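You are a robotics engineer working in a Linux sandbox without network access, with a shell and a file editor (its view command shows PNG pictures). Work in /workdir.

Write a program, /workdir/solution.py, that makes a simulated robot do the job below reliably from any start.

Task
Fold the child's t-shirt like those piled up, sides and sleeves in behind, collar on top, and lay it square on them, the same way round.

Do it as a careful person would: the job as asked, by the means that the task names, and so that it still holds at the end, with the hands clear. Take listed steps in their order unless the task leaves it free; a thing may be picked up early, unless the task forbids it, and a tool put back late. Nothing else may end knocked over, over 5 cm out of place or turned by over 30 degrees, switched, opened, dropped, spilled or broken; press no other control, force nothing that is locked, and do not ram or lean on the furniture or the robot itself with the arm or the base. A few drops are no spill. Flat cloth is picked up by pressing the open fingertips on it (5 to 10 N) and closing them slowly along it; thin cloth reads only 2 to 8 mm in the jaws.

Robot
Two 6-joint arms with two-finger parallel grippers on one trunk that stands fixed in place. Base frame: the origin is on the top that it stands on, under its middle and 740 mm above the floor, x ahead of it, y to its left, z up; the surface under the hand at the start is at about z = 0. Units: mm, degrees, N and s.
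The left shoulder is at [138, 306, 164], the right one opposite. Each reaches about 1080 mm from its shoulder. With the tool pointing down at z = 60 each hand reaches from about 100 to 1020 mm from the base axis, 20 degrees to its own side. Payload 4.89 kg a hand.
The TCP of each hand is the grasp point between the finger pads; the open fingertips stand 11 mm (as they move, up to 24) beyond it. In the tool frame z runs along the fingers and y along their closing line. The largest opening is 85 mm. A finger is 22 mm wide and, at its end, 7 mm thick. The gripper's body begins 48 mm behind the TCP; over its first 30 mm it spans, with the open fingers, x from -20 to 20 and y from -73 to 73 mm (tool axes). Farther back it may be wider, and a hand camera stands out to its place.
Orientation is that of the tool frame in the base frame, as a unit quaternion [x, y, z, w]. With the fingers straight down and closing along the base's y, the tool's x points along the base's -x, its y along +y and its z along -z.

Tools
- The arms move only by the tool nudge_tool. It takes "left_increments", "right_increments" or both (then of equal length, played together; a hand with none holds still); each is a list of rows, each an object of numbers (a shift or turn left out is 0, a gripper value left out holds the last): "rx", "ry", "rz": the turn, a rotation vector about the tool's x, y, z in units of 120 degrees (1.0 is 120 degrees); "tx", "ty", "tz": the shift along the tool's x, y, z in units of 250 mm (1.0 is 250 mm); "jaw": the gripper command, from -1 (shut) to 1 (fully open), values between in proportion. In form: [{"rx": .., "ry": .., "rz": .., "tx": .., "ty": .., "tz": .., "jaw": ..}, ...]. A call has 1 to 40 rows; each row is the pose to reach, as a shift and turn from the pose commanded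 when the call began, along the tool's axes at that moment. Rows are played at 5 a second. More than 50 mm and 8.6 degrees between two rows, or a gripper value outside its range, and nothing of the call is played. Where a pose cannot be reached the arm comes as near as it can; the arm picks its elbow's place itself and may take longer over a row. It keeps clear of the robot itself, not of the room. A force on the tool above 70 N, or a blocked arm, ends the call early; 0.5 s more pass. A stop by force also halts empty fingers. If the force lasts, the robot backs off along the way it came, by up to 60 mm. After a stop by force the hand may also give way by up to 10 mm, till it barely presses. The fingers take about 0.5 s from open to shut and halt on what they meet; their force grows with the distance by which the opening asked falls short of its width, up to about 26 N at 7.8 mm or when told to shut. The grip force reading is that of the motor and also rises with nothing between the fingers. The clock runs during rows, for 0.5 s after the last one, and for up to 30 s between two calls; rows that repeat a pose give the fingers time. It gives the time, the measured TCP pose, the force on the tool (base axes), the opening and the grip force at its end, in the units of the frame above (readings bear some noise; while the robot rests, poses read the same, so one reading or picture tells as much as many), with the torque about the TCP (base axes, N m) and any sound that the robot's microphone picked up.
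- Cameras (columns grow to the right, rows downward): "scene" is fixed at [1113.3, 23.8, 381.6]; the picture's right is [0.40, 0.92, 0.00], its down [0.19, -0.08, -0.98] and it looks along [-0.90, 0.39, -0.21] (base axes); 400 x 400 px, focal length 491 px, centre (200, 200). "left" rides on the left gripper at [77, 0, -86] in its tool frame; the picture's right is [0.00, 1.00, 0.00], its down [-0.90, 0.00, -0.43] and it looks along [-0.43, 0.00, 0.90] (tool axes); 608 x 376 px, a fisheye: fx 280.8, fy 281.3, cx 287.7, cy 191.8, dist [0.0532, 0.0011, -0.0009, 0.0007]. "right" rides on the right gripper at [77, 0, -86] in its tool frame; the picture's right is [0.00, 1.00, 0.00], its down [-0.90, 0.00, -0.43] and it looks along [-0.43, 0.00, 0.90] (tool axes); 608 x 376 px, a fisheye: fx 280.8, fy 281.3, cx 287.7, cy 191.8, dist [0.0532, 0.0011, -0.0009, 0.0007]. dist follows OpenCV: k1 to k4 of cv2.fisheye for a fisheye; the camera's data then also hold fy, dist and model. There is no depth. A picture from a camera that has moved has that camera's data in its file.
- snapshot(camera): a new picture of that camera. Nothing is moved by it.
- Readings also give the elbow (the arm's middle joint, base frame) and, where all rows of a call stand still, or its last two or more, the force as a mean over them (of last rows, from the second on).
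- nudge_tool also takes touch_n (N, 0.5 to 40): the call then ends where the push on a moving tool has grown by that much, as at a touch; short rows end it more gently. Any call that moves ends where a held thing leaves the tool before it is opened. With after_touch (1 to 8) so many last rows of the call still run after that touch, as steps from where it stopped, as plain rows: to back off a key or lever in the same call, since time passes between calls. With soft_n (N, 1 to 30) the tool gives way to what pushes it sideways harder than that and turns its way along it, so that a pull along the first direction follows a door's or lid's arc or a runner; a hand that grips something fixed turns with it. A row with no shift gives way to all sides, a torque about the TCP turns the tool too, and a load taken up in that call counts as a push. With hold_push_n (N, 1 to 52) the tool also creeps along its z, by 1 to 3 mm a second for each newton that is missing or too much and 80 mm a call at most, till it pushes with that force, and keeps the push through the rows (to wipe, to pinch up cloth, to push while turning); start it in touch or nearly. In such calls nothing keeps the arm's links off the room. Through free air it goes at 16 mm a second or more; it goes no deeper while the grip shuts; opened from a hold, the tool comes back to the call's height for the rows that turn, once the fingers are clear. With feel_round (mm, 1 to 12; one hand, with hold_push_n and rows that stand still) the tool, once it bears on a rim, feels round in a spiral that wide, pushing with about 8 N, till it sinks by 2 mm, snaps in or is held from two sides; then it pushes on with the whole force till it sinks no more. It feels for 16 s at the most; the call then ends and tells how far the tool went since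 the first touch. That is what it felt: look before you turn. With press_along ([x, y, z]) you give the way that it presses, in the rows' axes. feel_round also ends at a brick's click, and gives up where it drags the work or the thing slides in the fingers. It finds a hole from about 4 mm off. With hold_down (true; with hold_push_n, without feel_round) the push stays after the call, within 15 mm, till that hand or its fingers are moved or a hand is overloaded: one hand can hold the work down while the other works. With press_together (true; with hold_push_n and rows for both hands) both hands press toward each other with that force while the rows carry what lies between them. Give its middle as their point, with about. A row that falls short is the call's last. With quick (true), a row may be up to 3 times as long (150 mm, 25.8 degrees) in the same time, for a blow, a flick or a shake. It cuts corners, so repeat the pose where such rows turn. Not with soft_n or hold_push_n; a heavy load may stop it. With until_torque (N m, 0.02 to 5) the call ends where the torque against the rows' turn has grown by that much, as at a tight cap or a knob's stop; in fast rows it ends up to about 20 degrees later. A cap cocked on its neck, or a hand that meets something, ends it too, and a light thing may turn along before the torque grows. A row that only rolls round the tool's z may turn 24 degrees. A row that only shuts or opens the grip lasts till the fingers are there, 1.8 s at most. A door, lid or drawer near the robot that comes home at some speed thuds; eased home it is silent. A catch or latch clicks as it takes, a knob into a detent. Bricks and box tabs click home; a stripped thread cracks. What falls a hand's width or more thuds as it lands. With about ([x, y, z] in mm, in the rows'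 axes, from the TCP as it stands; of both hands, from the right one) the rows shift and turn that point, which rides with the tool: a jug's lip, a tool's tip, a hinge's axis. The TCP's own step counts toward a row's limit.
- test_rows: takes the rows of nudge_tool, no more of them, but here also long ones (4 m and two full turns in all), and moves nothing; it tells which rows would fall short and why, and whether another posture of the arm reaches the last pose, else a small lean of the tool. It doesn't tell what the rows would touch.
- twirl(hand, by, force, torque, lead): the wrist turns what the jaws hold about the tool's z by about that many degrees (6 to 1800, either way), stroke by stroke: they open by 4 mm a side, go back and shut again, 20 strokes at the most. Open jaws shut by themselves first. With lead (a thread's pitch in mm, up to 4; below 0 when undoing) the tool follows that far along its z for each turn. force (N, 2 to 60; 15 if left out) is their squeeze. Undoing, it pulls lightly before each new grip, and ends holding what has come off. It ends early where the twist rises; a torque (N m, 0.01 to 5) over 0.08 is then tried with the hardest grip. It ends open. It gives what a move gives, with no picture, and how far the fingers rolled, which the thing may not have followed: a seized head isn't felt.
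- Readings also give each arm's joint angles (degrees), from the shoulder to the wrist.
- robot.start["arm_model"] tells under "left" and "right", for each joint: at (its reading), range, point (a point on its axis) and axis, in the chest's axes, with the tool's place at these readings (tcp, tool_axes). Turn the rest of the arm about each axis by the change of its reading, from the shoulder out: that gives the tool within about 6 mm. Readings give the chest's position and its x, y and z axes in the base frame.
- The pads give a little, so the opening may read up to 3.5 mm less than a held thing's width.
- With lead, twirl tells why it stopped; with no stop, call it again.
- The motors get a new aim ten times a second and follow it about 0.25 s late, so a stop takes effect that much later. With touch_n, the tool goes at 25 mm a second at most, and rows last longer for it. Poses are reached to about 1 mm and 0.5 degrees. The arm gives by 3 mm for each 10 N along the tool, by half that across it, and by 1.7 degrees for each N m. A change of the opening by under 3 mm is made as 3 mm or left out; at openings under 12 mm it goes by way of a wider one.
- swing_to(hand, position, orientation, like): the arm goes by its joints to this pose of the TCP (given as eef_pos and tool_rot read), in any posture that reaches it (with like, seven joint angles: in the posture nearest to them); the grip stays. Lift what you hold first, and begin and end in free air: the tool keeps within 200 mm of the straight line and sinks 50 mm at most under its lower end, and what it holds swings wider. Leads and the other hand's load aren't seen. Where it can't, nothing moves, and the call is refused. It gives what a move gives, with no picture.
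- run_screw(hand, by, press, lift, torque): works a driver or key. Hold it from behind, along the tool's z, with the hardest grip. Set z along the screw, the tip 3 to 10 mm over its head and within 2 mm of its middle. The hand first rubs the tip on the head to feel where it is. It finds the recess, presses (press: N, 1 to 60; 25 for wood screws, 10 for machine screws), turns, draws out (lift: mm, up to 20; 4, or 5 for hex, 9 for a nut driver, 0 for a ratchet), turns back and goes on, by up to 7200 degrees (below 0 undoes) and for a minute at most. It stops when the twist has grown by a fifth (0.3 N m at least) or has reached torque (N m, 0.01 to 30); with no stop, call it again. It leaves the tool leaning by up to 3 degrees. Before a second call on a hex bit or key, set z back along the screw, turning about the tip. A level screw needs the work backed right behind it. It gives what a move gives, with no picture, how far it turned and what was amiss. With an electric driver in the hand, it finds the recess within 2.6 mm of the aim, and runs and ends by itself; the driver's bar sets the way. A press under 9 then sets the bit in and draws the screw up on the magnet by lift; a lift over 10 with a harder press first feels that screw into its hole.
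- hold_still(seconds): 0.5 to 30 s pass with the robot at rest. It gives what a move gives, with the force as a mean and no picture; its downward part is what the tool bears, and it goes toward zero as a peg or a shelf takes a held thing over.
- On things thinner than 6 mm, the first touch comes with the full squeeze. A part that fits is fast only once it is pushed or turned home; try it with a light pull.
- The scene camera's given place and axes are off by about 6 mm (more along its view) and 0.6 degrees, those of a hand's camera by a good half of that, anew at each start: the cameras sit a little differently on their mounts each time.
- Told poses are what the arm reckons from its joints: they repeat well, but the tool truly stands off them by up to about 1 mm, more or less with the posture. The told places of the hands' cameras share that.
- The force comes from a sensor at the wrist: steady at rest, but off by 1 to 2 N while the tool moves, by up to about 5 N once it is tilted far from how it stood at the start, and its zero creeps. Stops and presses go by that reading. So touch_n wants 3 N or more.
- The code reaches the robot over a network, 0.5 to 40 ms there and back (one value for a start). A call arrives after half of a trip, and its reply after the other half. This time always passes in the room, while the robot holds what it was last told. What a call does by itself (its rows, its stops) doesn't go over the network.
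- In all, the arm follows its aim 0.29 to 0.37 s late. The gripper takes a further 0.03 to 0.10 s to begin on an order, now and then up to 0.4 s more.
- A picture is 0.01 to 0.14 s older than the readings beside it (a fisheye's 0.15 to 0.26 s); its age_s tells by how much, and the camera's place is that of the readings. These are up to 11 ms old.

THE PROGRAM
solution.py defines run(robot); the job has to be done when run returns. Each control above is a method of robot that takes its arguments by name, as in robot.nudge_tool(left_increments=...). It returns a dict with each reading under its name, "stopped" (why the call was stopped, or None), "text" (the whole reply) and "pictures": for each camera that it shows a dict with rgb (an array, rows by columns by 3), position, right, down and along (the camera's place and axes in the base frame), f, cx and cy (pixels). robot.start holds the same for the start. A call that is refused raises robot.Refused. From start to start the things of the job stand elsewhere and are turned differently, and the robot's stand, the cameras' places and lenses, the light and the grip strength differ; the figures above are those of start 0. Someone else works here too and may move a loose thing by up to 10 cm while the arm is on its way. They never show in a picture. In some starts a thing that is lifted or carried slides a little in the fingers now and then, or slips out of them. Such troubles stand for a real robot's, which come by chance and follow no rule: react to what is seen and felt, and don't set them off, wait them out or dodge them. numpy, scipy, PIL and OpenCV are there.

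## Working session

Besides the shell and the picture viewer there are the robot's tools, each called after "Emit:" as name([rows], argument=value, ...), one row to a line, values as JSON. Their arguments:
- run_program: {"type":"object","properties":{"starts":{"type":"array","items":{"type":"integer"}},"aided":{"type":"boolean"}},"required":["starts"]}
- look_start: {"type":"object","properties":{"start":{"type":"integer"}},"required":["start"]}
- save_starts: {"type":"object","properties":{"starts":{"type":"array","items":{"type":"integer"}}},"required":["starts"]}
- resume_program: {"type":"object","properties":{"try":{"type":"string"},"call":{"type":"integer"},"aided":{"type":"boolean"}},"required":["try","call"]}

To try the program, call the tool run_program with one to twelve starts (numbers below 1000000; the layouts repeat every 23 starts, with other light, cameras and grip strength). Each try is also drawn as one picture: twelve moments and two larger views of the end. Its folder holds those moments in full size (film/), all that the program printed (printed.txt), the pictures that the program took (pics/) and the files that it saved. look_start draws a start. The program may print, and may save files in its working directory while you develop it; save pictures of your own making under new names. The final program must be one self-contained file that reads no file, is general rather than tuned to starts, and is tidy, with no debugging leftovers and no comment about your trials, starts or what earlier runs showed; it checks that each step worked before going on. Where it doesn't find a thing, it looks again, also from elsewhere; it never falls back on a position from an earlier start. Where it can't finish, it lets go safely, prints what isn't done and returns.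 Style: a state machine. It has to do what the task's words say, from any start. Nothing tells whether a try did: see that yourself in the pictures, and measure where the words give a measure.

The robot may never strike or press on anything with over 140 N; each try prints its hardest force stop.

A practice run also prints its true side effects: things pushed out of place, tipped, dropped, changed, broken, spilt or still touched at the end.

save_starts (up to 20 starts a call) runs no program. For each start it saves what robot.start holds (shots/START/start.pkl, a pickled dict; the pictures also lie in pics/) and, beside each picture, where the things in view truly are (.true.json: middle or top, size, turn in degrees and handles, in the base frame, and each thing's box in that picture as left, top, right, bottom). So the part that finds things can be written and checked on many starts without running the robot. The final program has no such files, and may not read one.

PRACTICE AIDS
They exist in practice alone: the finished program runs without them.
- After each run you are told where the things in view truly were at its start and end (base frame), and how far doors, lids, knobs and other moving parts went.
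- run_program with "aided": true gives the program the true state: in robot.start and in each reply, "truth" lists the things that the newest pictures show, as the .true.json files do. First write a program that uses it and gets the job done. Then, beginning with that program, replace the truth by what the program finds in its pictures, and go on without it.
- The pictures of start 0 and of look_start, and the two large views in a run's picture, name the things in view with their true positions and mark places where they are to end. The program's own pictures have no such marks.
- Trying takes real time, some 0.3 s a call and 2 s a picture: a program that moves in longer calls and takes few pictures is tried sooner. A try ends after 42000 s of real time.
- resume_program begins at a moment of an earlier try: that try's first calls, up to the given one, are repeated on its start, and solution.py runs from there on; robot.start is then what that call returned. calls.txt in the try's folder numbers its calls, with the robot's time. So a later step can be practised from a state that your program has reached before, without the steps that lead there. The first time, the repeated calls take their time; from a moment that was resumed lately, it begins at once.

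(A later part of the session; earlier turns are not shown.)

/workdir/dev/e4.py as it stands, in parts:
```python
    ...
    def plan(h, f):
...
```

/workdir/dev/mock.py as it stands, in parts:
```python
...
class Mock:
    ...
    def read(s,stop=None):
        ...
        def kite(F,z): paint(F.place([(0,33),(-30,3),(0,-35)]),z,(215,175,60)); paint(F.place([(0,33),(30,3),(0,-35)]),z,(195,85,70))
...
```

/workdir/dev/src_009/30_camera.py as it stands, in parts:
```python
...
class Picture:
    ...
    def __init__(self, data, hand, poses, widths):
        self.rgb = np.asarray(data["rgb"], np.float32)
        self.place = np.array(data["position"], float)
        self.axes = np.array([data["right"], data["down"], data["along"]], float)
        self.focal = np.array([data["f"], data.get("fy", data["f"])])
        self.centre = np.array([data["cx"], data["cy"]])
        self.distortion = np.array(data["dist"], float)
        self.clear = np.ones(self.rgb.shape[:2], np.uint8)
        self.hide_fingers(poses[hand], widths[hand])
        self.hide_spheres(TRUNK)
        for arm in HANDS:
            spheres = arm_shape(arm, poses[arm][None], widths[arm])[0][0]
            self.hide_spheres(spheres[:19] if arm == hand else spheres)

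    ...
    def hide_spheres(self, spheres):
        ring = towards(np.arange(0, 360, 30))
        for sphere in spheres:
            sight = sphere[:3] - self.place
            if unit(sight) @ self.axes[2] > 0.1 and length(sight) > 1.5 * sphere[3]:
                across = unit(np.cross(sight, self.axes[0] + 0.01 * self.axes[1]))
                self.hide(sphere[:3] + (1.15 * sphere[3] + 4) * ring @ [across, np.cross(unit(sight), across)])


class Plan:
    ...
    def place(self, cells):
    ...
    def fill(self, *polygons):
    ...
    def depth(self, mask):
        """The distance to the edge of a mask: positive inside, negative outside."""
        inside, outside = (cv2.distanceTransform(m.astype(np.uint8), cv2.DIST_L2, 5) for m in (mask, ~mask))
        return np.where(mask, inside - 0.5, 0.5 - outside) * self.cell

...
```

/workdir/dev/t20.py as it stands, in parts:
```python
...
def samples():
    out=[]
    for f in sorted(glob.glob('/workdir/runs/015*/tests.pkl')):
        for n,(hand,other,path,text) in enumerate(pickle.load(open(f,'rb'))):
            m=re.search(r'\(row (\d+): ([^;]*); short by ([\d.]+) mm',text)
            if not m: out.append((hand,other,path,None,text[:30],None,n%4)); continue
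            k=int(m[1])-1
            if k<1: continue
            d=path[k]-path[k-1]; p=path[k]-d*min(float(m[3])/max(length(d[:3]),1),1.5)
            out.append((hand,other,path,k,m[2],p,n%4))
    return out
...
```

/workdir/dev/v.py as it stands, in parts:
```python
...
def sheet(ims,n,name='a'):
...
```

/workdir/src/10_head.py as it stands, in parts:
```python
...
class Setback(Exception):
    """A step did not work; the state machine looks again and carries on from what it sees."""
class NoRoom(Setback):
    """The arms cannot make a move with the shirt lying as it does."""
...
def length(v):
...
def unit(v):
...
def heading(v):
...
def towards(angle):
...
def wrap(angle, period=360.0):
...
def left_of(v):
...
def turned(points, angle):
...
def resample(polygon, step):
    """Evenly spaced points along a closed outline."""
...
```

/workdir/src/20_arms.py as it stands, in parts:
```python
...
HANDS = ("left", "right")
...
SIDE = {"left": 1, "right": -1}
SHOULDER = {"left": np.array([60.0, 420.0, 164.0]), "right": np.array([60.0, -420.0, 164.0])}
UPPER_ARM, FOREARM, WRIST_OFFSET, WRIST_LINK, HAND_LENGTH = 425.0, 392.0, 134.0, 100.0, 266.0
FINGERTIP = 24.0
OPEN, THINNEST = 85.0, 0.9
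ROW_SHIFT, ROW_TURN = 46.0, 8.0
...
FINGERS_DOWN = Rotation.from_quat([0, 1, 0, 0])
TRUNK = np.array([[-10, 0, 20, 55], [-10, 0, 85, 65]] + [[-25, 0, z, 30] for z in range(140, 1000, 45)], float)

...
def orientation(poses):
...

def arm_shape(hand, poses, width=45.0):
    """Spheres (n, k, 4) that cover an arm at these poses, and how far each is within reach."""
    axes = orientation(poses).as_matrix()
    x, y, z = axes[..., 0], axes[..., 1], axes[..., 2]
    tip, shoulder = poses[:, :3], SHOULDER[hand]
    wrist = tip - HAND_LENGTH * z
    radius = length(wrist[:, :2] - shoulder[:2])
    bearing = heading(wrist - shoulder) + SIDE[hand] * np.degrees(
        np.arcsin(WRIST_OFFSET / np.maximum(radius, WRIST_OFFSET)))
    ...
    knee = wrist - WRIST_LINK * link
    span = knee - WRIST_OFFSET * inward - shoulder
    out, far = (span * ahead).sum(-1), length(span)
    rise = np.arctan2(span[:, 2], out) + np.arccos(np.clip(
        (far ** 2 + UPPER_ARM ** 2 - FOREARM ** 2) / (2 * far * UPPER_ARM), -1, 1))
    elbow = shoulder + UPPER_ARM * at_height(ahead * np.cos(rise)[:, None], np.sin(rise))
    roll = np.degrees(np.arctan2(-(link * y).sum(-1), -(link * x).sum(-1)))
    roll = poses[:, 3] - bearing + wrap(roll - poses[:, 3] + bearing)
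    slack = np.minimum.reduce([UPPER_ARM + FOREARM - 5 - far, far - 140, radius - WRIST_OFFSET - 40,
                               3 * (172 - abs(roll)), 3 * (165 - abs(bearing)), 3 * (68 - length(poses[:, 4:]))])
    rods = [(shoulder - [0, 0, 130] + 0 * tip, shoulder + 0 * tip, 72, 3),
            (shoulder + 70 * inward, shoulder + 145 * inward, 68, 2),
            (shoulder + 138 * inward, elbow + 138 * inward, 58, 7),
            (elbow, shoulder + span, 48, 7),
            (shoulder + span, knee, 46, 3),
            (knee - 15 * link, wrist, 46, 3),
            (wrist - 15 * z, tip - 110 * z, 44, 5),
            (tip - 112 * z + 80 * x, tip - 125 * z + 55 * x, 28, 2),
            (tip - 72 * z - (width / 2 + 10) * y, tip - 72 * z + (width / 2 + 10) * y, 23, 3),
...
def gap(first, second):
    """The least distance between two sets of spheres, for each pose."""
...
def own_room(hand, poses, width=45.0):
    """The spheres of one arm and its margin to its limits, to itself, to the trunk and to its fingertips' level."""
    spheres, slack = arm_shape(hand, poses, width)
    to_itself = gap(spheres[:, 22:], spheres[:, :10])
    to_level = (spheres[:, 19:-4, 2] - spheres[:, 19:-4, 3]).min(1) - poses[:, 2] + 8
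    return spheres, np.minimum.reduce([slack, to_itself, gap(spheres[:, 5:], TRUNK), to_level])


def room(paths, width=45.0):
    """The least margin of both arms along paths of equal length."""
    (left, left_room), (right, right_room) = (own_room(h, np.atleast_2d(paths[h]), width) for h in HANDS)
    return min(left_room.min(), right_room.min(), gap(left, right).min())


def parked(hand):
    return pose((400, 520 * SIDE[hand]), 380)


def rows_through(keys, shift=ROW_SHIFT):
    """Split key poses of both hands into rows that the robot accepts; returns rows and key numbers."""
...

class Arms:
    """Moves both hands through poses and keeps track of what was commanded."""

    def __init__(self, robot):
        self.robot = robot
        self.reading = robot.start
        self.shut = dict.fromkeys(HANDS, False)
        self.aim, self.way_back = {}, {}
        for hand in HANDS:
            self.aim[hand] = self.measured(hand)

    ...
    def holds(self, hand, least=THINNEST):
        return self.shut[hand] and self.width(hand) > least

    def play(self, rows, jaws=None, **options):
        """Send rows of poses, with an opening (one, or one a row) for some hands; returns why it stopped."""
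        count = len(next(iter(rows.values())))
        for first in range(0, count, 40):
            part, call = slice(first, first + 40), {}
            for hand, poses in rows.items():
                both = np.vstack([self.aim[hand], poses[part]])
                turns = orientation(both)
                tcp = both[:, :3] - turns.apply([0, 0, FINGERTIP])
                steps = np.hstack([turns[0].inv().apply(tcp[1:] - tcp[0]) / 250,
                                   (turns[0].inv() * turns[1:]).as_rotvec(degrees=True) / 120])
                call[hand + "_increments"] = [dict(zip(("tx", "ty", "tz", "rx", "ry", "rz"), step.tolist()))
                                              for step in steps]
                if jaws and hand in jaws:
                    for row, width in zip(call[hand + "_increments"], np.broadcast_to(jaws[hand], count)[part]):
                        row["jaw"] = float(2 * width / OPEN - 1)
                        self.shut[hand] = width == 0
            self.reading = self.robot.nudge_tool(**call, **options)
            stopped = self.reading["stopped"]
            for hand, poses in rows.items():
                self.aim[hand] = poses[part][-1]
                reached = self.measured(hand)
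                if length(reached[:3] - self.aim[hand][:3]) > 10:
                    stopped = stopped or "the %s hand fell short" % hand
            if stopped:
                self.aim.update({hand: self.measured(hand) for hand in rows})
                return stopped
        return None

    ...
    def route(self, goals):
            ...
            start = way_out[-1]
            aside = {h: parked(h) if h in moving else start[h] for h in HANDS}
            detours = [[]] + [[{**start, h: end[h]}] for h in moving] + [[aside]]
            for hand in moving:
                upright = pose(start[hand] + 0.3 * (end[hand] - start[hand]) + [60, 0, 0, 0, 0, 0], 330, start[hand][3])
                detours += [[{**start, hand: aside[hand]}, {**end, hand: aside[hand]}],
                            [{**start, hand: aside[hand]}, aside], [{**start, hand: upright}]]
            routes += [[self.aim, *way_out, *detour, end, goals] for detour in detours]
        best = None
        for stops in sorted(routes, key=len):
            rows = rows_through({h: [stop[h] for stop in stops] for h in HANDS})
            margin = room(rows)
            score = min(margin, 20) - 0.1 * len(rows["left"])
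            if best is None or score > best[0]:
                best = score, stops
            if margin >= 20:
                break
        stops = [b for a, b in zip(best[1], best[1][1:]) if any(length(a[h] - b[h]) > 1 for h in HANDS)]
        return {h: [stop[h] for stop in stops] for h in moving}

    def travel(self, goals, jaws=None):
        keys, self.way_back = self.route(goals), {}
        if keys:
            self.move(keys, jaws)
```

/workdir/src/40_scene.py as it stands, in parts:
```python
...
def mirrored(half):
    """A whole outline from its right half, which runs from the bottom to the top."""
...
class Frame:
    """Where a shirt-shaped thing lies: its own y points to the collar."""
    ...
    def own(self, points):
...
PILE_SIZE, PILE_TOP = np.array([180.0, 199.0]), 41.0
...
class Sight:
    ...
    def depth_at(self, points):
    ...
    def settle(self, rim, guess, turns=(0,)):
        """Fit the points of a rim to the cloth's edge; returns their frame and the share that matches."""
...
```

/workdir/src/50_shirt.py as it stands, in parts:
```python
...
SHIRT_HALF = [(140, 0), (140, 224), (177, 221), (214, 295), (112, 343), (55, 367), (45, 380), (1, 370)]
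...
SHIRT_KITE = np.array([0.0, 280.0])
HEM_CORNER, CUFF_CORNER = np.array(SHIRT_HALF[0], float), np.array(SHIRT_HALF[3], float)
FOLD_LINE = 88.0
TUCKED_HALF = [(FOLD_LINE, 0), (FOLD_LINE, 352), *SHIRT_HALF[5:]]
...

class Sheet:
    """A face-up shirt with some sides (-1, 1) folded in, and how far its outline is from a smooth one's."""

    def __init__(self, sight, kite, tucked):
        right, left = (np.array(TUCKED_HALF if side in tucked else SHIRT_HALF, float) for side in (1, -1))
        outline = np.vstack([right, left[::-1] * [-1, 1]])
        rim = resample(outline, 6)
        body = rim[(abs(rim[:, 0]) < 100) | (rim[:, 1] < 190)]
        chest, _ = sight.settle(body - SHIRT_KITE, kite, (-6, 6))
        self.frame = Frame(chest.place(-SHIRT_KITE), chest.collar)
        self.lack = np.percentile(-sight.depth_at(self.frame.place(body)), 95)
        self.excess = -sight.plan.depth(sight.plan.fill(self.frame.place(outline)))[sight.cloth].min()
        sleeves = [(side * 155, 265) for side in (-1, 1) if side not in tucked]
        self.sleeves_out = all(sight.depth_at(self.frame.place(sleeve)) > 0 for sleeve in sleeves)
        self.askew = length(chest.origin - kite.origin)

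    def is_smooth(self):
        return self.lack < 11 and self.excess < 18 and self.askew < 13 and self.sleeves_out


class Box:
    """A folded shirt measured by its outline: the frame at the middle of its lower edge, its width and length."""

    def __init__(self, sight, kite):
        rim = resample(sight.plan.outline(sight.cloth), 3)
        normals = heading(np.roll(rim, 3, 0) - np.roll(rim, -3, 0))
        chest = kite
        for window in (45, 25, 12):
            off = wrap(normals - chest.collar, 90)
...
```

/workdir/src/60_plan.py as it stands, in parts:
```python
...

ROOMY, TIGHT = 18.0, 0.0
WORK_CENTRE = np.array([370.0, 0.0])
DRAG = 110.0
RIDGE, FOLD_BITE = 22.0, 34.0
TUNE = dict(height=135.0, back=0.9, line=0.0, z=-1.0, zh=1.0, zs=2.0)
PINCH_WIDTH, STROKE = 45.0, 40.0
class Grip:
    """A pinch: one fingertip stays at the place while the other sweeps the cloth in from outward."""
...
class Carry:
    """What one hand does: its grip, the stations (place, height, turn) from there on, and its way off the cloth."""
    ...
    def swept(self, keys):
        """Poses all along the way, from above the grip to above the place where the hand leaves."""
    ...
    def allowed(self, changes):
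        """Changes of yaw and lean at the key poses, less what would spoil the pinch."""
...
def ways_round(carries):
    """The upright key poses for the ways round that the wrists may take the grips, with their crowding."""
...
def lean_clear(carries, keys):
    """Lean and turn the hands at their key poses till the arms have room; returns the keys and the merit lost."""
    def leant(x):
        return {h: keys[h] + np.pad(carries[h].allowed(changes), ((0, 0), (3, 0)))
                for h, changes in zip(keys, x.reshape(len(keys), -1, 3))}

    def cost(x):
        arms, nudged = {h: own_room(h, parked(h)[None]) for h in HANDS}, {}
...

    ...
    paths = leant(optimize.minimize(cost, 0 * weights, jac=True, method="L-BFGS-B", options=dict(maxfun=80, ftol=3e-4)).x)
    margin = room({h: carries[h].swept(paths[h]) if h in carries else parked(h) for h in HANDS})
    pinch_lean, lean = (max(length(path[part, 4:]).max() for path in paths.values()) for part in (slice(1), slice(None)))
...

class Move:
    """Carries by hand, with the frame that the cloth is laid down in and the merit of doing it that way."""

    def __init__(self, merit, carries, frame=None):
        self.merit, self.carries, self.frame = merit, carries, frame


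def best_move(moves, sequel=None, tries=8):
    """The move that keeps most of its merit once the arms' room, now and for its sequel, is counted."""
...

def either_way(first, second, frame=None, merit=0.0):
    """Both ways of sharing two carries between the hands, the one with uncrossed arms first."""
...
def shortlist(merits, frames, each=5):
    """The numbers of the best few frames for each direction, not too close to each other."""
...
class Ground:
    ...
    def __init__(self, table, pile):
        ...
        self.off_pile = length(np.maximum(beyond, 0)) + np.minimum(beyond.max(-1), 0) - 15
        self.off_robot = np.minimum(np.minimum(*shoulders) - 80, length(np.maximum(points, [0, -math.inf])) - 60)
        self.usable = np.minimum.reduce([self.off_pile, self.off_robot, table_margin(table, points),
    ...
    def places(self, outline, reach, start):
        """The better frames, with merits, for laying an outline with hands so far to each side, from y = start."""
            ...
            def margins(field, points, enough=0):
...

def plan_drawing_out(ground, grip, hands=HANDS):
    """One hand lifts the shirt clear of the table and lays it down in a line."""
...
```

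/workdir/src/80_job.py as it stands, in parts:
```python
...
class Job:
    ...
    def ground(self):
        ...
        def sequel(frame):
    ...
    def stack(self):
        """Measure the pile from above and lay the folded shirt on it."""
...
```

```bash
cd /workdir/dev; export OMP_NUM_THREADS=1; cat > t21.py <<'E'
from t20 import *
S=samples(); n=0
for hand,other,path,k,why,p,kind in S:
    if p is not None and why.startswith('joint 6'):
        sl=arm_shape(hand,path[k-1:k+1])[1]; n+=1
        if n%6==0: print(hand,k,path[k-1].round(),path[k].round()[3],sl.round(), 'total',round(path[k][3]+20*SIDE[hand]))
E
python t21.py
```

```text
left 4 [320. 526. 300. 136.  15.  13.] 174.0 [144. 129.] total 194
left 36 [ 170.  422.  370. -112.   13.    8.] -112.0 [-10. -26.] total -92
left 5 [425. 410. 300. 133.   0.   0.] 164.0 [177. 106.] total 184
right 33 [ 134. -539.  370.   34.    0.    0.] 34.0 [-34. -44.] total 14
right 5 [ 417. -452.  300. -140.    0.    0.] -172.0 [178. 106.] total -192
right 5 [ 405. -490.  300. -149.   12.   -5.] -183.0 [165.  83.] total -203
left 5 [ 211.  -25.  300. -172.    0.    0.] -202.0 [164.  89.] total -182
left 5 [258. 655. 300. 148.   0.  12.] 182.0 [166. 159.] total 202
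left 5 [ 276. -207.  300. -186.    0.    0.] -219.0 [131.  49.] total -199
left 5 [317. 615. 300. 155.  17.  18.] 190.0 [129. 114.] total 210
left 4 [210. 578. 300. 147.   5.  19.] 188.0 [127. 129.] total 208
right 39 [ 140. -424.  370.  100.   19.  -23.] 100.0 [ -6. -17.] total 80
right 5 [ 330. -603.  300. -157.    0.    0.] -192.0 [152. 140.] total -212
right 5 [291. 192. 300. 181.   0.   0.] 214.0 [139.  59.] total 194
left 5 [419. 445. 300. 132.  24.  -6.] 162.0 [129.  83.] total 182
left 35 [ 131.  323.  370. -167.   15.   -4.] -167.0 [-10. -24.] total -147
left 5 [375. 548. 300. 156.  12.   1.] 191.0 [164.  79.] total 211
left 4 [294. 545. 300. 138.   0.   0.] 177.0 [ 92. 138.] total 197
right 5 [ 357. -573.  300. -134.   22.   13.] -165.0 [129. 114.] total -185
right 5 [ 411. -472.  300. -139.   23.   -9.] -171.0 [129.  99.] total -191
right 5 [ 339. -594.  300. -132.   23.    9.] -163.0 [129. 114.] total -183
```

```bash
cd /workdir/dev; export OMP_NUM_THREADS=1; cat > t22.py <<'E'
from t20 import *
import inspect
src=open('/workdir/src/20_arms.py').read()
body=src[src.index('def arm_shape'):src.index('    rods = [')].replace('def arm_shape(hand, poses, width=45.0)','def shape(hand, poses, width, q)')
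exec(body+'''    rods = [(shoulder - [0, 0, 130] + 0 * tip, shoulder + 0 * tip, q['base'], 3),
            (shoulder + q['h0'] * inward, shoulder + q['h1'] * inward, q['hous'], 3),
            (0.8*shoulder+0.2*elbow + 138 * inward, 0.15*shoulder+0.85*elbow + 138 * inward, q['upper'], 5),
            (elbow + q['e1'] * inward, elbow + q['e0'] * inward, q['elb'], 3),
            (0.85*elbow+0.15*(shoulder+span), shoulder + span, q['fore'], 6),
            (shoulder + span, knee, q['w1'], 3),
            (knee - q['k'] * link, wrist, q['w2'], 3),
            (wrist - 15 * z, tip - q['hz'] * z, q['hand'], 5),
            (tip - q['cz'] * z + q['cx'] * x, tip - 125 * z + 55 * x, q['cam'], 2),
            (tip - q['gz'] * z - (width / 2 + q['gy']) * y, tip - q['gz'] * z + (width / 2 + q['gy']) * y, q['grip'], 3),
            (tip - 38 * z - (width / 2 + 4) * y, tip - 38 * z + (width / 2 + 4) * y, q['f1'], 2),
            (tip - 12 * z - width / 2 * y, tip - 12 * z + width / 2 * y, q['f2'], 2)]
    spheres = [np.column_stack([a + (b - a) * part, np.full(len(tip), size)]) for a, b, size, count in rods for part in np.linspace(0, 1, count)]
    return np.stack(spheres, 1), slack
''')
Q=dict(base=72,h0=50,h1=145,hous=80,upper=58,e0=10,e1=145,elb=70,fore=48,w1=46,w2=46,k=15,hz=110,hand=44,cz=112,cx=80,cam=28,gz=72,gy=10,grip=23,f1=15,f2=12,t0=55,t1=50,tx=-10,pole=30,px=-25,ps=0)
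def margin(Lp,Rp,w,q):
    T=np.array([[q['tx'], 0, 20, q['t0']], [q['tx'], 0, 85, q['t1']]] + [[q['px']+q['ps']*(z-140)/400, 0, z, q['pole']] for z in range(140, 1000, 45)], float)
    A=[shape(h,p,w,q)[0] for h,p in zip(HANDS,(Lp,Rp))]
    return np.min([gap(A[0],A[1])]+[gap(a[:,23:],a[:,:10]) for a in A]+[gap(a[:,6:],T) for a in A],0)
B=[];F=[]
for hand,other,path,k,why,p,kind in samples():
    pair=lambda p:(p,other) if hand=='left' else (other,p)
    if p is not None and 'meet' in why and arm_shape(hand,p[None])[1][0]>-30: B.append((*pair(p),45))
    if why.startswith('every') and kind==3: F+=[(*pair(path[j]),45) for j in(-1,-6)]
for f in glob.glob('/workdir/runs/012*/tests.pkl'):
    for rows,text in pickle.load(open(f,'rb')):
        m=re.findall(r'\(row (\d+): ([^;]*); short by ([\d.]+) mm',text)
        if m:
            k,why,sh=min(m,key=lambda x:int(x[0])); k=int(k)
            if 'meet' in why and k>1:
                d=[rows[h][k]-rows[h][k-1] for h in HANDS]; t=min(float(sh)/max(length(d[0][:3]),length(d[1][:3]),1),1)
                B.append((rows['left'][k]-t*d[0],rows['right'][k]-t*d[1],20))
def ev(D,q):
    out=[]
    for w in(45,20):
        d=[x for x in D if x[2]==w]
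        if d: out.append(margin(np.array([x[0] for x in d]),np.array([x[1] for x in d]),w,q))
    return np.concatenate(out)
x0=np.array(list(Q.values()),float); F=F[::3]; n45=sum(b[2]==45 for b in B)
def res(x):
    q=dict(zip(Q,x)); return np.r_[ev(B,q),np.minimum(ev(F,q),0),(x-x0)*0.6]
print(len(B),n45,len(F)); r=optimize.least_squares(res,x0,loss='soft_l1',f_scale=8,diff_step=None,max_nfev=25)
q=dict(zip(Q,r.x.round())); print({k:int(v) for k,v in q.items()}); m=ev(B,q)
print(np.percentile(m[:n45],[0,1,5,25,50,75,95,99,100]).round(),np.percentile(m[n45:],[0,1,5,25,50,75,95,99,100]).round(),np.percentile(ev(F,q),[0,5,25]).round())
E
time python t22.py
```

```text
1153 983 188
{'base': 94, 'h0': 43, 'h1': 137, 'hous': 85, 'upper': 65, 'e0': 9, 'e1': 130, 'elb': 113, 'fore': 48, 'w1': 32, 'w2': 25, 'k': 64, 'hz': 110, 'hand': 52, 'cz': 130, 'cx': 76, 'cam': 24, 'gz': 87, 'gy': 19, 'grip': 29, 'f1': 15, 'f2': 16, 't0': 72, 't1': 51, 'tx': -19, 'pole': -13, 'px': -90, 'ps': -26}
[-23. -17. -12.  -3.   0.   4.  11.  18.  48.] [-32. -22. -14.  -3.   2.   6.  15.  20.  24.] [-11.  -2.  29.]
real	0m55.116s
user	0m51.312s
sys	0m3.726s
```

```bash
cd /workdir/dev; export OMP_NUM_THREADS=1; sed -i 's/^x0=np.array/Q.update(w1=38,w2=36,k=30,pole=-15,px=-90,elb=90,base=90,gz=85,grip=28,gy=18,hand=50,cz=128,cx=77,cam=25,t0=70)\nW=np.array([8 if k in("w1","w2","pole","px","ps") else 2 if k in("elb",) else .6 for k in Q])\nx0=np.array/; s/(x-x0)\*0.6/(x-x0)*W*(1+(W>1)*abs(x-x0))/' t22.py; python t22.py
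```

```text
1153 983 188
{'base': 98, 'h0': 64, 'h1': 139, 'hous': 89, 'upper': 66, 'e0': 30, 'e1': 157, 'elb': 94, 'fore': 48, 'w1': 38, 'w2': 35, 'k': 50, 'hz': 104, 'hand': 46, 'cz': 129, 'cx': 75, 'cam': 21, 'gz': 86, 'gy': 20, 'grip': 24, 'f1': 15, 'f2': 13, 't0': 78, 't1': 56, 'tx': -22, 'pole': -14, 'px': -90, 'ps': 0}
[-25. -17. -12.  -3.   0.   4.  13.  21.  49.] [-41. -29. -17.  -7.  -2.   3.  11.  16.  18.] [-9. -2. 29.]
```

```bash
cd /workdir; export OMP_NUM_THREADS=1; rm -rf dev/src_014; cp -r src dev/src_014; python - <<'E'
def edit(p,*pairs):
    s=open(p).read()
    for a,b in pairs:
        assert s.count(a)==1,(p,a,s.count(a))
        s=s.replace(a,b)
    open(p,'w').write(s)
def between(p,a,b,new):
    s=open(p).read(); i=s.index(a); j=s.index(b,i) if b else len(s); open(p,'w').write(s[:i]+new+s[j:])
p='src/20_arms.py'
edit(p,("TRUNK = np.array([[-10, 0, 20, 55], [-10, 0, 85, 65]]","ROOMY, TIGHT = 18.0, -3.0\nTRUNK = np.array([[-20, 0, 20, 76], [-15, 0, 85, 60]]"),
 ("gap(spheres[:, 22:], spheres[:, :10])","gap(spheres[:, 23:], spheres[:, :10])"),
 ("(spheres[:, 19:-4, 2] - spheres[:, 19:-4, 3]).min(1) - poses[:, 2] + 8","(spheres[:, 20:-4, 2] - spheres[:, 20:-4, 3]).min(1) - poses[:, 2] + 12"),
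 ("gap(spheres[:, 5:], TRUNK)","gap(spheres[:, 6:], TRUNK)"),
 ("radius - WRIST_OFFSET - 40,","radius - WRIST_OFFSET - 25,"),
 ("return self.shut[hand] and self.width(hand) > least","return self.shut[hand] and least < self.width(hand) < THICKEST"),
 ("OPEN, THINNEST = 85.0, 0.9","OPEN, THINNEST, THICKEST = 85.0, 0.9, 18.0"))
between(p,"    rods = [","    spheres = [np.col",'''    rods = [(shoulder - [0, 0, 130] + 0 * tip, shoulder + 0 * tip, 95, 3),
            (shoulder + 60 * inward, shoulder + 140 * inward, 88, 3),
            (0.8 * shoulder + 0.2 * elbow + 138 * inward, 0.15 * shoulder + 0.85 * elbow + 138 * inward, 66, 5),
            (elbow + 155 * inward, elbow + 30 * inward, 92, 3),
            (0.85 * elbow + 0.15 * (shoulder + span), shoulder + span, 48, 6),
            (shoulder + span, knee, 38, 3),
            (knee - 50 * link, wrist, 35, 3),
            (wrist - 15 * z, tip - 105 * z, 47, 5),
            (tip - 129 * z + 76 * x, tip - 125 * z + 55 * x, 23, 2),
            (tip - 86 * z - (width / 2 + 20) * y, tip - 86 * z + (width / 2 + 20) * y, 25, 3),
            (tip - 38 * z - (width / 2 + 4) * y, tip - 38 * z + (width / 2 + 4) * y, 15, 2),
            (tip - 12 * z - width / 2 * y, tip - 12 * z + width / 2 * y, 13, 2)]
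''')
between(p,"def room(paths","def parked",'''def margins(paths, width=45.0):
    """The margins of both arms along paths of equal length."""
    (left, left_room), (right, right_room) = (own_room(h, np.atleast_2d(paths[h]), width) for h in HANDS)
    return np.minimum(np.minimum(left_room, right_room), gap(left, right))


''')
between(p,"class Arms:","    def __init__",'''def increments(start, poses):
    """Poses as the robot wants them: shifts and turns from a start, along the tool's axes there."""
    both = np.vstack([start, poses])
    turns = orientation(both)
    tcp = both[:, :3] - turns.apply([0, 0, FINGERTIP])
    angles = (turns[0].inv() * turns).as_rotvec(degrees=True)
    for k in range(1, len(angles)):
        if length(angles[k] - angles[k - 1]) > 180:
            angles[k] -= 360 * unit(angles[k])
    steps = np.hstack([turns[0].inv().apply(tcp - tcp[0]) / 250, angles / 120])[1:]
    return [dict(zip(("tx", "ty", "tz", "rx", "ry", "rz"), step.tolist())) for step in steps]


class Arms:
    """Moves both hands through poses and keeps track of what was commanded."""

''')
between(p,"                both = np.vstack([self.aim[hand], poses[part]])","                if jaws and hand",'''                call[hand + "_increments"] = increments(self.aim[hand], poses[part])
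''')
between(p,"        best = None\n        for stops",None,'''        best = None
        for stops in sorted(routes, key=len):
            lack = np.maximum(ROOMY - margins(rows_through({h: [stop[h] for stop in stops] for h in HANDS})), 0)
            cost = (lack ** 2).sum() + len(lack)
            if best is None or cost < best[0]:
                best = cost, stops
            if not lack.any():
                break
        stops = [b for a, b in zip(best[1], best[1][1:]) if any(length(a[h] - b[h]) > 1 for h in HANDS)]
        return {h: [stop[h] for stop in stops] or [goals[h]] for h in HANDS}

    def travel(self, goals, jaws=None):
        """Take the empty hands to their goals; jaws that open do so at the end."""
        keys, self.way_back = self.route(goals), {}
        rows = rows_through({h: [self.aim[h], *path] for h, path in keys.items()})
        late = np.arange(len(rows["left"]), 0, -1) <= 2
        stopped = self.play(rows, {h: np.where(late, width, np.clip(self.width(h), 30, width))
                                   for h, width in (jaws or {}).items()})
        if stopped:
            raise Setback(stopped)

    def can_follow(self, paths):
        """Ask the robot whether its arms could get to the start of these paths and follow them."""
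        count = max(len(path) for path in paths.values())
        paths = {h: paths.get(h, np.tile(parked(h), (count, 1))) for h in HANDS}
        route = rows_through({h: [self.aim[h], *keys] for h, keys in self.route({h: paths[h][0] for h in HANDS}).items()})
        some = np.linspace(0, len(route["left"]) - 1, 41 - count).round().astype(int)
        call = {h + "_increments": [dict(row, jaw=0.0) for row in
                                    increments(self.aim[h], np.vstack([route[h][some], paths[h][1:]]))] for h in HANDS}
        try:
            return "fall short" not in self.robot.test_rows(**call)["text"]
        except self.robot.Refused:
            return True

''')
edit('src/30_camera.py',("spheres[:19] if arm == hand else spheres","spheres[:20] if arm == hand else spheres"),
 ("            if unit(sight) @ self.axes[2] > 0.1 and length(sight) > 1.5 * sphere[3]:","            radius = min(1.3 * sphere[3] + 8, 0.35 * sphere[3] + 52)\n            if unit(sight) @ self.axes[2] > 0.1 and length(sight) > 1.3 * radius:"),
 ("(1.15 * sphere[3] + 4) * ring","radius * ring"),
 ("        inside, outside = (cv2.distanceTransform(m.astype(np.uint8), cv2.DIST_L2, 5) for m in (mask, ~mask))","        inside, outside = (np.minimum(cv2.distanceTransform(m.astype(np.uint8), cv2.DIST_L2, 5), self.size)\n                           for m in (mask, ~mask))"))
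p='src/50_shirt.py'
edit(p,("FOLD_LINE = 88.0","FOLD_LINE = 80.0"))
between(p,"class Sheet:","class Box:",'''class Sheet:
    """A face-up shirt with some sides (-1, 1) folded in, and how far its outline is from a smooth one's."""

    def __init__(self, sight, kite, tucked):
        right, left = (np.array(TUCKED_HALF if side in tucked else SHIRT_HALF, float) for side in (1, -1))
        outline = np.vstack([right, left[::-1] * [-1, 1]])
        rim = resample(outline, 6)
        body = rim[(abs(rim[:, 0]) < 100) | (rim[:, 1] < 190)]
        chest, _ = sight.settle(body - SHIRT_KITE, kite, (-6, 6))
        self.frame = Frame(chest.place(-SHIRT_KITE), chest.collar)
        self.kite = chest.own(kite.origin)
        self.lack = np.percentile(-sight.depth_at(self.frame.place(body)), 95)
        beyond = -sight.plan.depth(sight.plan.fill(self.frame.place(outline)))[sight.cloth]
        across = self.frame.own(sight.plan.points[sight.cloth])[:, 0]
        self.excess = {side: beyond[side * across > 0].max(initial=0) for side in (-1, 1)}
        self.sleeves_out = all(sight.depth_at(self.frame.place((side * 155, 265))) > 0
                               for side in (-1, 1) if side not in tucked)
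        self.loose = [side for side in tucked if self.excess[side] > 19]
        self.stray = max([0] + [self.excess[side] for side in (-1, 1) if side not in tucked])

    def is_smooth(self):
        return self.lack < 11 and self.stray < 25 and length(self.kite) < 18 and self.sleeves_out


''')
p='src/60_plan.py'
edit(p,("ROOMY, TIGHT = 18.0, 0.0\n",""),
 ("TUNE = dict(height=135.0, back=0.9, line=0.0, z=-1.0, zh=1.0, zs=2.0)","TUNE = dict(height=140.0, back=0.9, hem=76.0, top=76.0, z=-1.0, zh=1.0, zs=2.0, stroke=40.0)"),
 ("margin = room({h: carries[h].swept(paths[h]) if h in carries else parked(h) for h in HANDS})","margin = margins({h: carries[h].swept(paths[h]) if h in carries else parked(h) for h in HANDS}).min()"),
 ('''    def __init__(self, merit, carries, frame=None):
        self.merit, self.carries, self.frame = merit, carries, frame
''','''    def __init__(self, merit, carries, frame, flip=False):
        self.merit, self.carries, self.frame, self.flip = merit, carries, frame, flip
'''),
 ("def either_way(first, second, frame=None, merit=0.0):","def either_way(first, second, frame, merit=0.0):"))
between(p,"def best_move","def either_way",'''def best_move(moves, possible=None, sequel=None, tries=8):
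    """The possible move that keeps most of its merit once the arms' room, now and for its sequel, is counted."""
    likely = []
    for move in sorted(moves, key=lambda move: -move.merit):
        if len(likely) >= 2 * tries and move.merit < likely[2 * tries - 1][0]:
            break
        ways = ways_round(move.carries)
        likely += [(move.merit - 0.25 * crowded, move, keys) for crowded, keys in ways[:3] if crowded < ways[0][0] + 25]
        likely.sort(key=lambda option: -option[0])
    best = -math.inf, None, None
    for number, (hope, move, keys) in enumerate(likely[:3 * tries]):
        if best[1] and (hope < best[0] + 4 or number >= tries):
            break
        keys, loss = lean_clear(move.carries, keys)
        if sequel and move.merit - loss > best[0]:
            loss += sequel(move.frame)
        if move.merit - loss > best[0]:
            if not possible or possible({h: carry.swept(keys[h]) for h, carry in move.carries.items()}):
                best = move.merit - loss, move, keys
    if best[1] is None:
        raise NoRoom("the arms have no room for the move")
    move = best[1]
    move.merit = best[0]
    for hand, carry in move.carries.items():
        carry.keys = best[2][hand]
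    return move


def trouble(moves):
    """How much merit the best of some later moves would lose."""
    try:
        return -best_move(moves, tries=3).merit
    except NoRoom:
        return 150.0


''')
between(p,"def plan_drawing_out",None,'''def drawing_out(ground, grip, hands=HANDS):
    """Moves in which one hand lifts the shirt clear of the table and lays it down in a line."""
    hang = 440.0
    merits, frames = ground.places(mirrored([(40, -40), (90, 150), (90, hang - 60), (40, hang - 20)]), 10, hang + 40)
    merits = merits - 25 * abs(np.cos(np.radians(frames[:, 2])))
    for number in shortlist(merits, frames):
        frame = Frame(frames[number, :2], frames[number, 2])
        leave = -towards(frame.collar)
        turn = float(wrap(heading(leave) - heading(grip.outward)))
        stations = [(grip.place, 300, 0), (frame.place((0, hang)), hang + 30, turn), (frame.origin, 10, turn)]
        for hand in sorted(hands, key=lambda h: length(grip.place - SHOULDER[h][:2])):
            yield Move(merits[number] - 0.03 * abs(turn), {hand: Carry(grip, stations, leave)}, frame)


def two_handed(merits, frames, across, turns):
    """Ratings for turning a pair of grips by these angles, as (rating, number, index of the left hand's grip)."""
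    for left in (0, 1):
        before, after = (towards(heading(across) + turn + 180 * (1 - left))[..., 1] for turn in (0, turns))
        rating = merits - 0.05 * abs(turns) - 200 * (np.maximum(-0.2 - after, 0) + max(-0.5 - before, 0))
        yield from ((rating[number], number, left) for number in shortlist(rating, frames))


def spreading(ground, grips, body, span, shape, flips, cramped=False):
    """Moves in which both hands lift the shirt, hold it so far apart and lay it down as a sheet.

    flips gives the merit of turning it over (True) and of not doing so (False), where these are allowed.
    A cramped move drags the sheet less far and ends with the hands nearer to each other.
    """
    middle, across = (grips[0].place + grips[1].place) / 2, grips[1].place - grips[0].place
    if left_of(across) @ (body - middle) < 0:
        grips, across = grips[::-1], -across
    hang, (drag, last_span) = shape[:, 1].max(), (60, 290) if cramped else (110, span)
    shape = np.clip(shape, [-180, -math.inf], [180, math.inf]) if cramped else shape
    merits, frames = ground.places(shape, last_span / 2 - 10, hang + drag)

    def carry(grip, side, frame, flip, turn):
        mirror = np.array([-1 if flip else 1, 1])
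        start, top = (frame.place(mirror * [side * apart / 2, hang + drag]) for apart in (length(across), span))
        halfway = (middle + frame.place((0, hang + drag))) / 2 + side * turned(across, turn / 2) / 2
        stations = [(grip.place, 130, 0), (halfway, 0.5 * hang + 120, turn / 2), (start, hang + 50, turn),
                    (top, hang + 20, turn), (frame.place(mirror * [side * last_span / 2, 0]), 8, turn)]
        leave = turned(mirror * turned(grip.outward, -heading(across)), frame.collar - 90)
        return Carry(grip, stations, leave, 10 if cramped else STROKE)

    for flip, bonus in flips.items():
        turns = wrap(frames[:, 2] - 90 + 180 * flip - heading(across))
        for rating, number, left in two_handed(merits, frames, across, turns):
            frame = Frame(frames[number, :2], frames[number, 2])
            pair = [carry(grip, side, frame, flip, turns[number]) for grip, side in zip(grips, (-1, 1))]
            yield Move(rating + bonus - 40 * cramped, dict(left=pair[left], right=pair[1 - left]), frame, flip)


def tucking(shirt, side):
    """Moves in which both hands pinch up the fold line, lift it till the sleeve hangs, and lay it on the flap."""
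    outward, pair = shirt.place((side, 0)) - shirt.origin, []
    for line, y, taut in ((TUNE["hem"] - RIDGE, 16, -1), (TUNE["top"] - RIDGE, 336, 1)):
        top, end = (shirt.place((side * x, y + taut)) for x in (line - TUNE["back"] * TUNE["height"], line + 2))
        pair.append(Carry(Grip(shirt.place((side * line, y)), outward), [(top, TUNE["height"], 0), (end, 9, 0)], outward,
                          TUNE["stroke"]))
    return either_way(*pair, shirt)


class Packet:
    """A shirt that is folded in half, or will be once it is lifted by pinches so far from its fold."""

    def __init__(self, fold, width, size, bite):
        self.fold, self.width, self.size, self.bite = fold, width, size, bite

    def carries(self, target, floor, stroke=STROKE):
        """The two carries that lay the packet down on a floor with its fold at the target's origin."""
        fold, hang, turn = self.fold, self.size - self.bite, float(wrap(target.collar - self.fold.collar))
        middle = (fold.place((0, self.size)) + target.place((0, self.size + 30))) / 2
        for side in (-1, 1):
            x = side * (self.width / 2 - 14)
            stations = [(fold.place((x, self.bite + 0.9 * hang)), hang + 25, 0),
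                        (middle + turned((x, 0), fold.collar - 90 + turn / 2), floor + hang + 30, turn / 2),
                        (target.place((x + side, self.size + 30)), floor + hang + 15, turn),
                        (target.place((x + side, self.bite - 5)), floor + 15, turn)]
            yield Carry(Grip(fold.place((x, self.bite)), -towards(fold.collar)), stations, -towards(target.collar), stroke)

    def at(self, fold):
        return Packet(fold, self.width, self.size, FOLD_BITE)


def stacking(packet, pile):
    """Moves in which both hands lay the packet on the pile; where room is short, with less of a stroke as they leave."""
    target = Frame(pile.place((0, -packet.size / 2)), pile.collar)
    return [move for merit, stroke in ((0, STROKE), (-4, 8))
            for move in either_way(*packet.carries(target, PILE_TOP, stroke), target, merit)]


def readying(ground, packet, pile):
    """Moves in which both hands lay the packet on the table, turned about like the pile."""
    shape = mirrored([(packet.width / 2 + 15, -35), (packet.width / 2 + 25, packet.size + 15)])
    merits, frames = ground.places(shape, packet.width / 2, packet.size + 80)
    merits -= 0.15 * abs(wrap(frames[:, 2] - pile.collar)) + 0.02 * length(frames[:, :2] - packet.fold.origin)
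    turns = wrap(frames[:, 2] - packet.fold.collar)
    for rating, number, left in two_handed(merits, frames, towards(packet.fold.collar - 90), turns):
        frame = Frame(frames[number, :2], frames[number, 2])
        pair = list(packet.carries(frame, 0.0))
        yield Move(rating, dict(left=pair[left], right=pair[1 - left]), frame)

''')
edit(p,("DRAG = 110.0\n",""),("(np.minimum(*shoulders) - 80, length","(np.minimum(*shoulders) - 85, length"))
E
grep -n "room(" src/*.py dev/mock.py | grep -v own_room
```

```text
src/80_job.py:40:                if len(views) <= attempt and room(goals, OPEN) > ROOMY:
dev/mock.py:52:        m=room(full)
```

```bash
cd /workdir; ls; ls src dev; wc -l src/*; cat dev/mk.sh
```

```text
dev
pics
runs
shots
solution.py
src
start0
view
dev:
b1.py
b2.py
base.py
e1.py
e2.py
e3.py
e4.py
film.py
hooks.py
hooks_tail.py
m1.txt
m2.txt
mk.sh
mock.py
overview.py
reach.py
src_009
src_014
t1.py
t10.py
t11.py
t12.py
t13.py
t14.py
t15.py
t16.py
t17.py
t18.py
t19.py
t2.py
t20.py
t21.py
t22.py
t3.py
t4.py
t5.py
t6.py
t7.py
t8.py
t9.py
v.py
x1.py
x2.py
x3.py

src:
10_head.py
20_arms.py
30_camera.py
40_scene.py
50_shirt.py
60_plan.py
70_hands.py
80_job.py
   74 src/10_head.py
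  241 src/20_arms.py
  122 src/30_camera.py
  124 src/40_scene.py
  136 src/50_shirt.py
  296 src/60_plan.py
   56 src/70_hands.py
  331 src/80_job.py
 1380 total
#!/bin/bash
cd /workdir; cat src/*.py "$@" > solution.py
```

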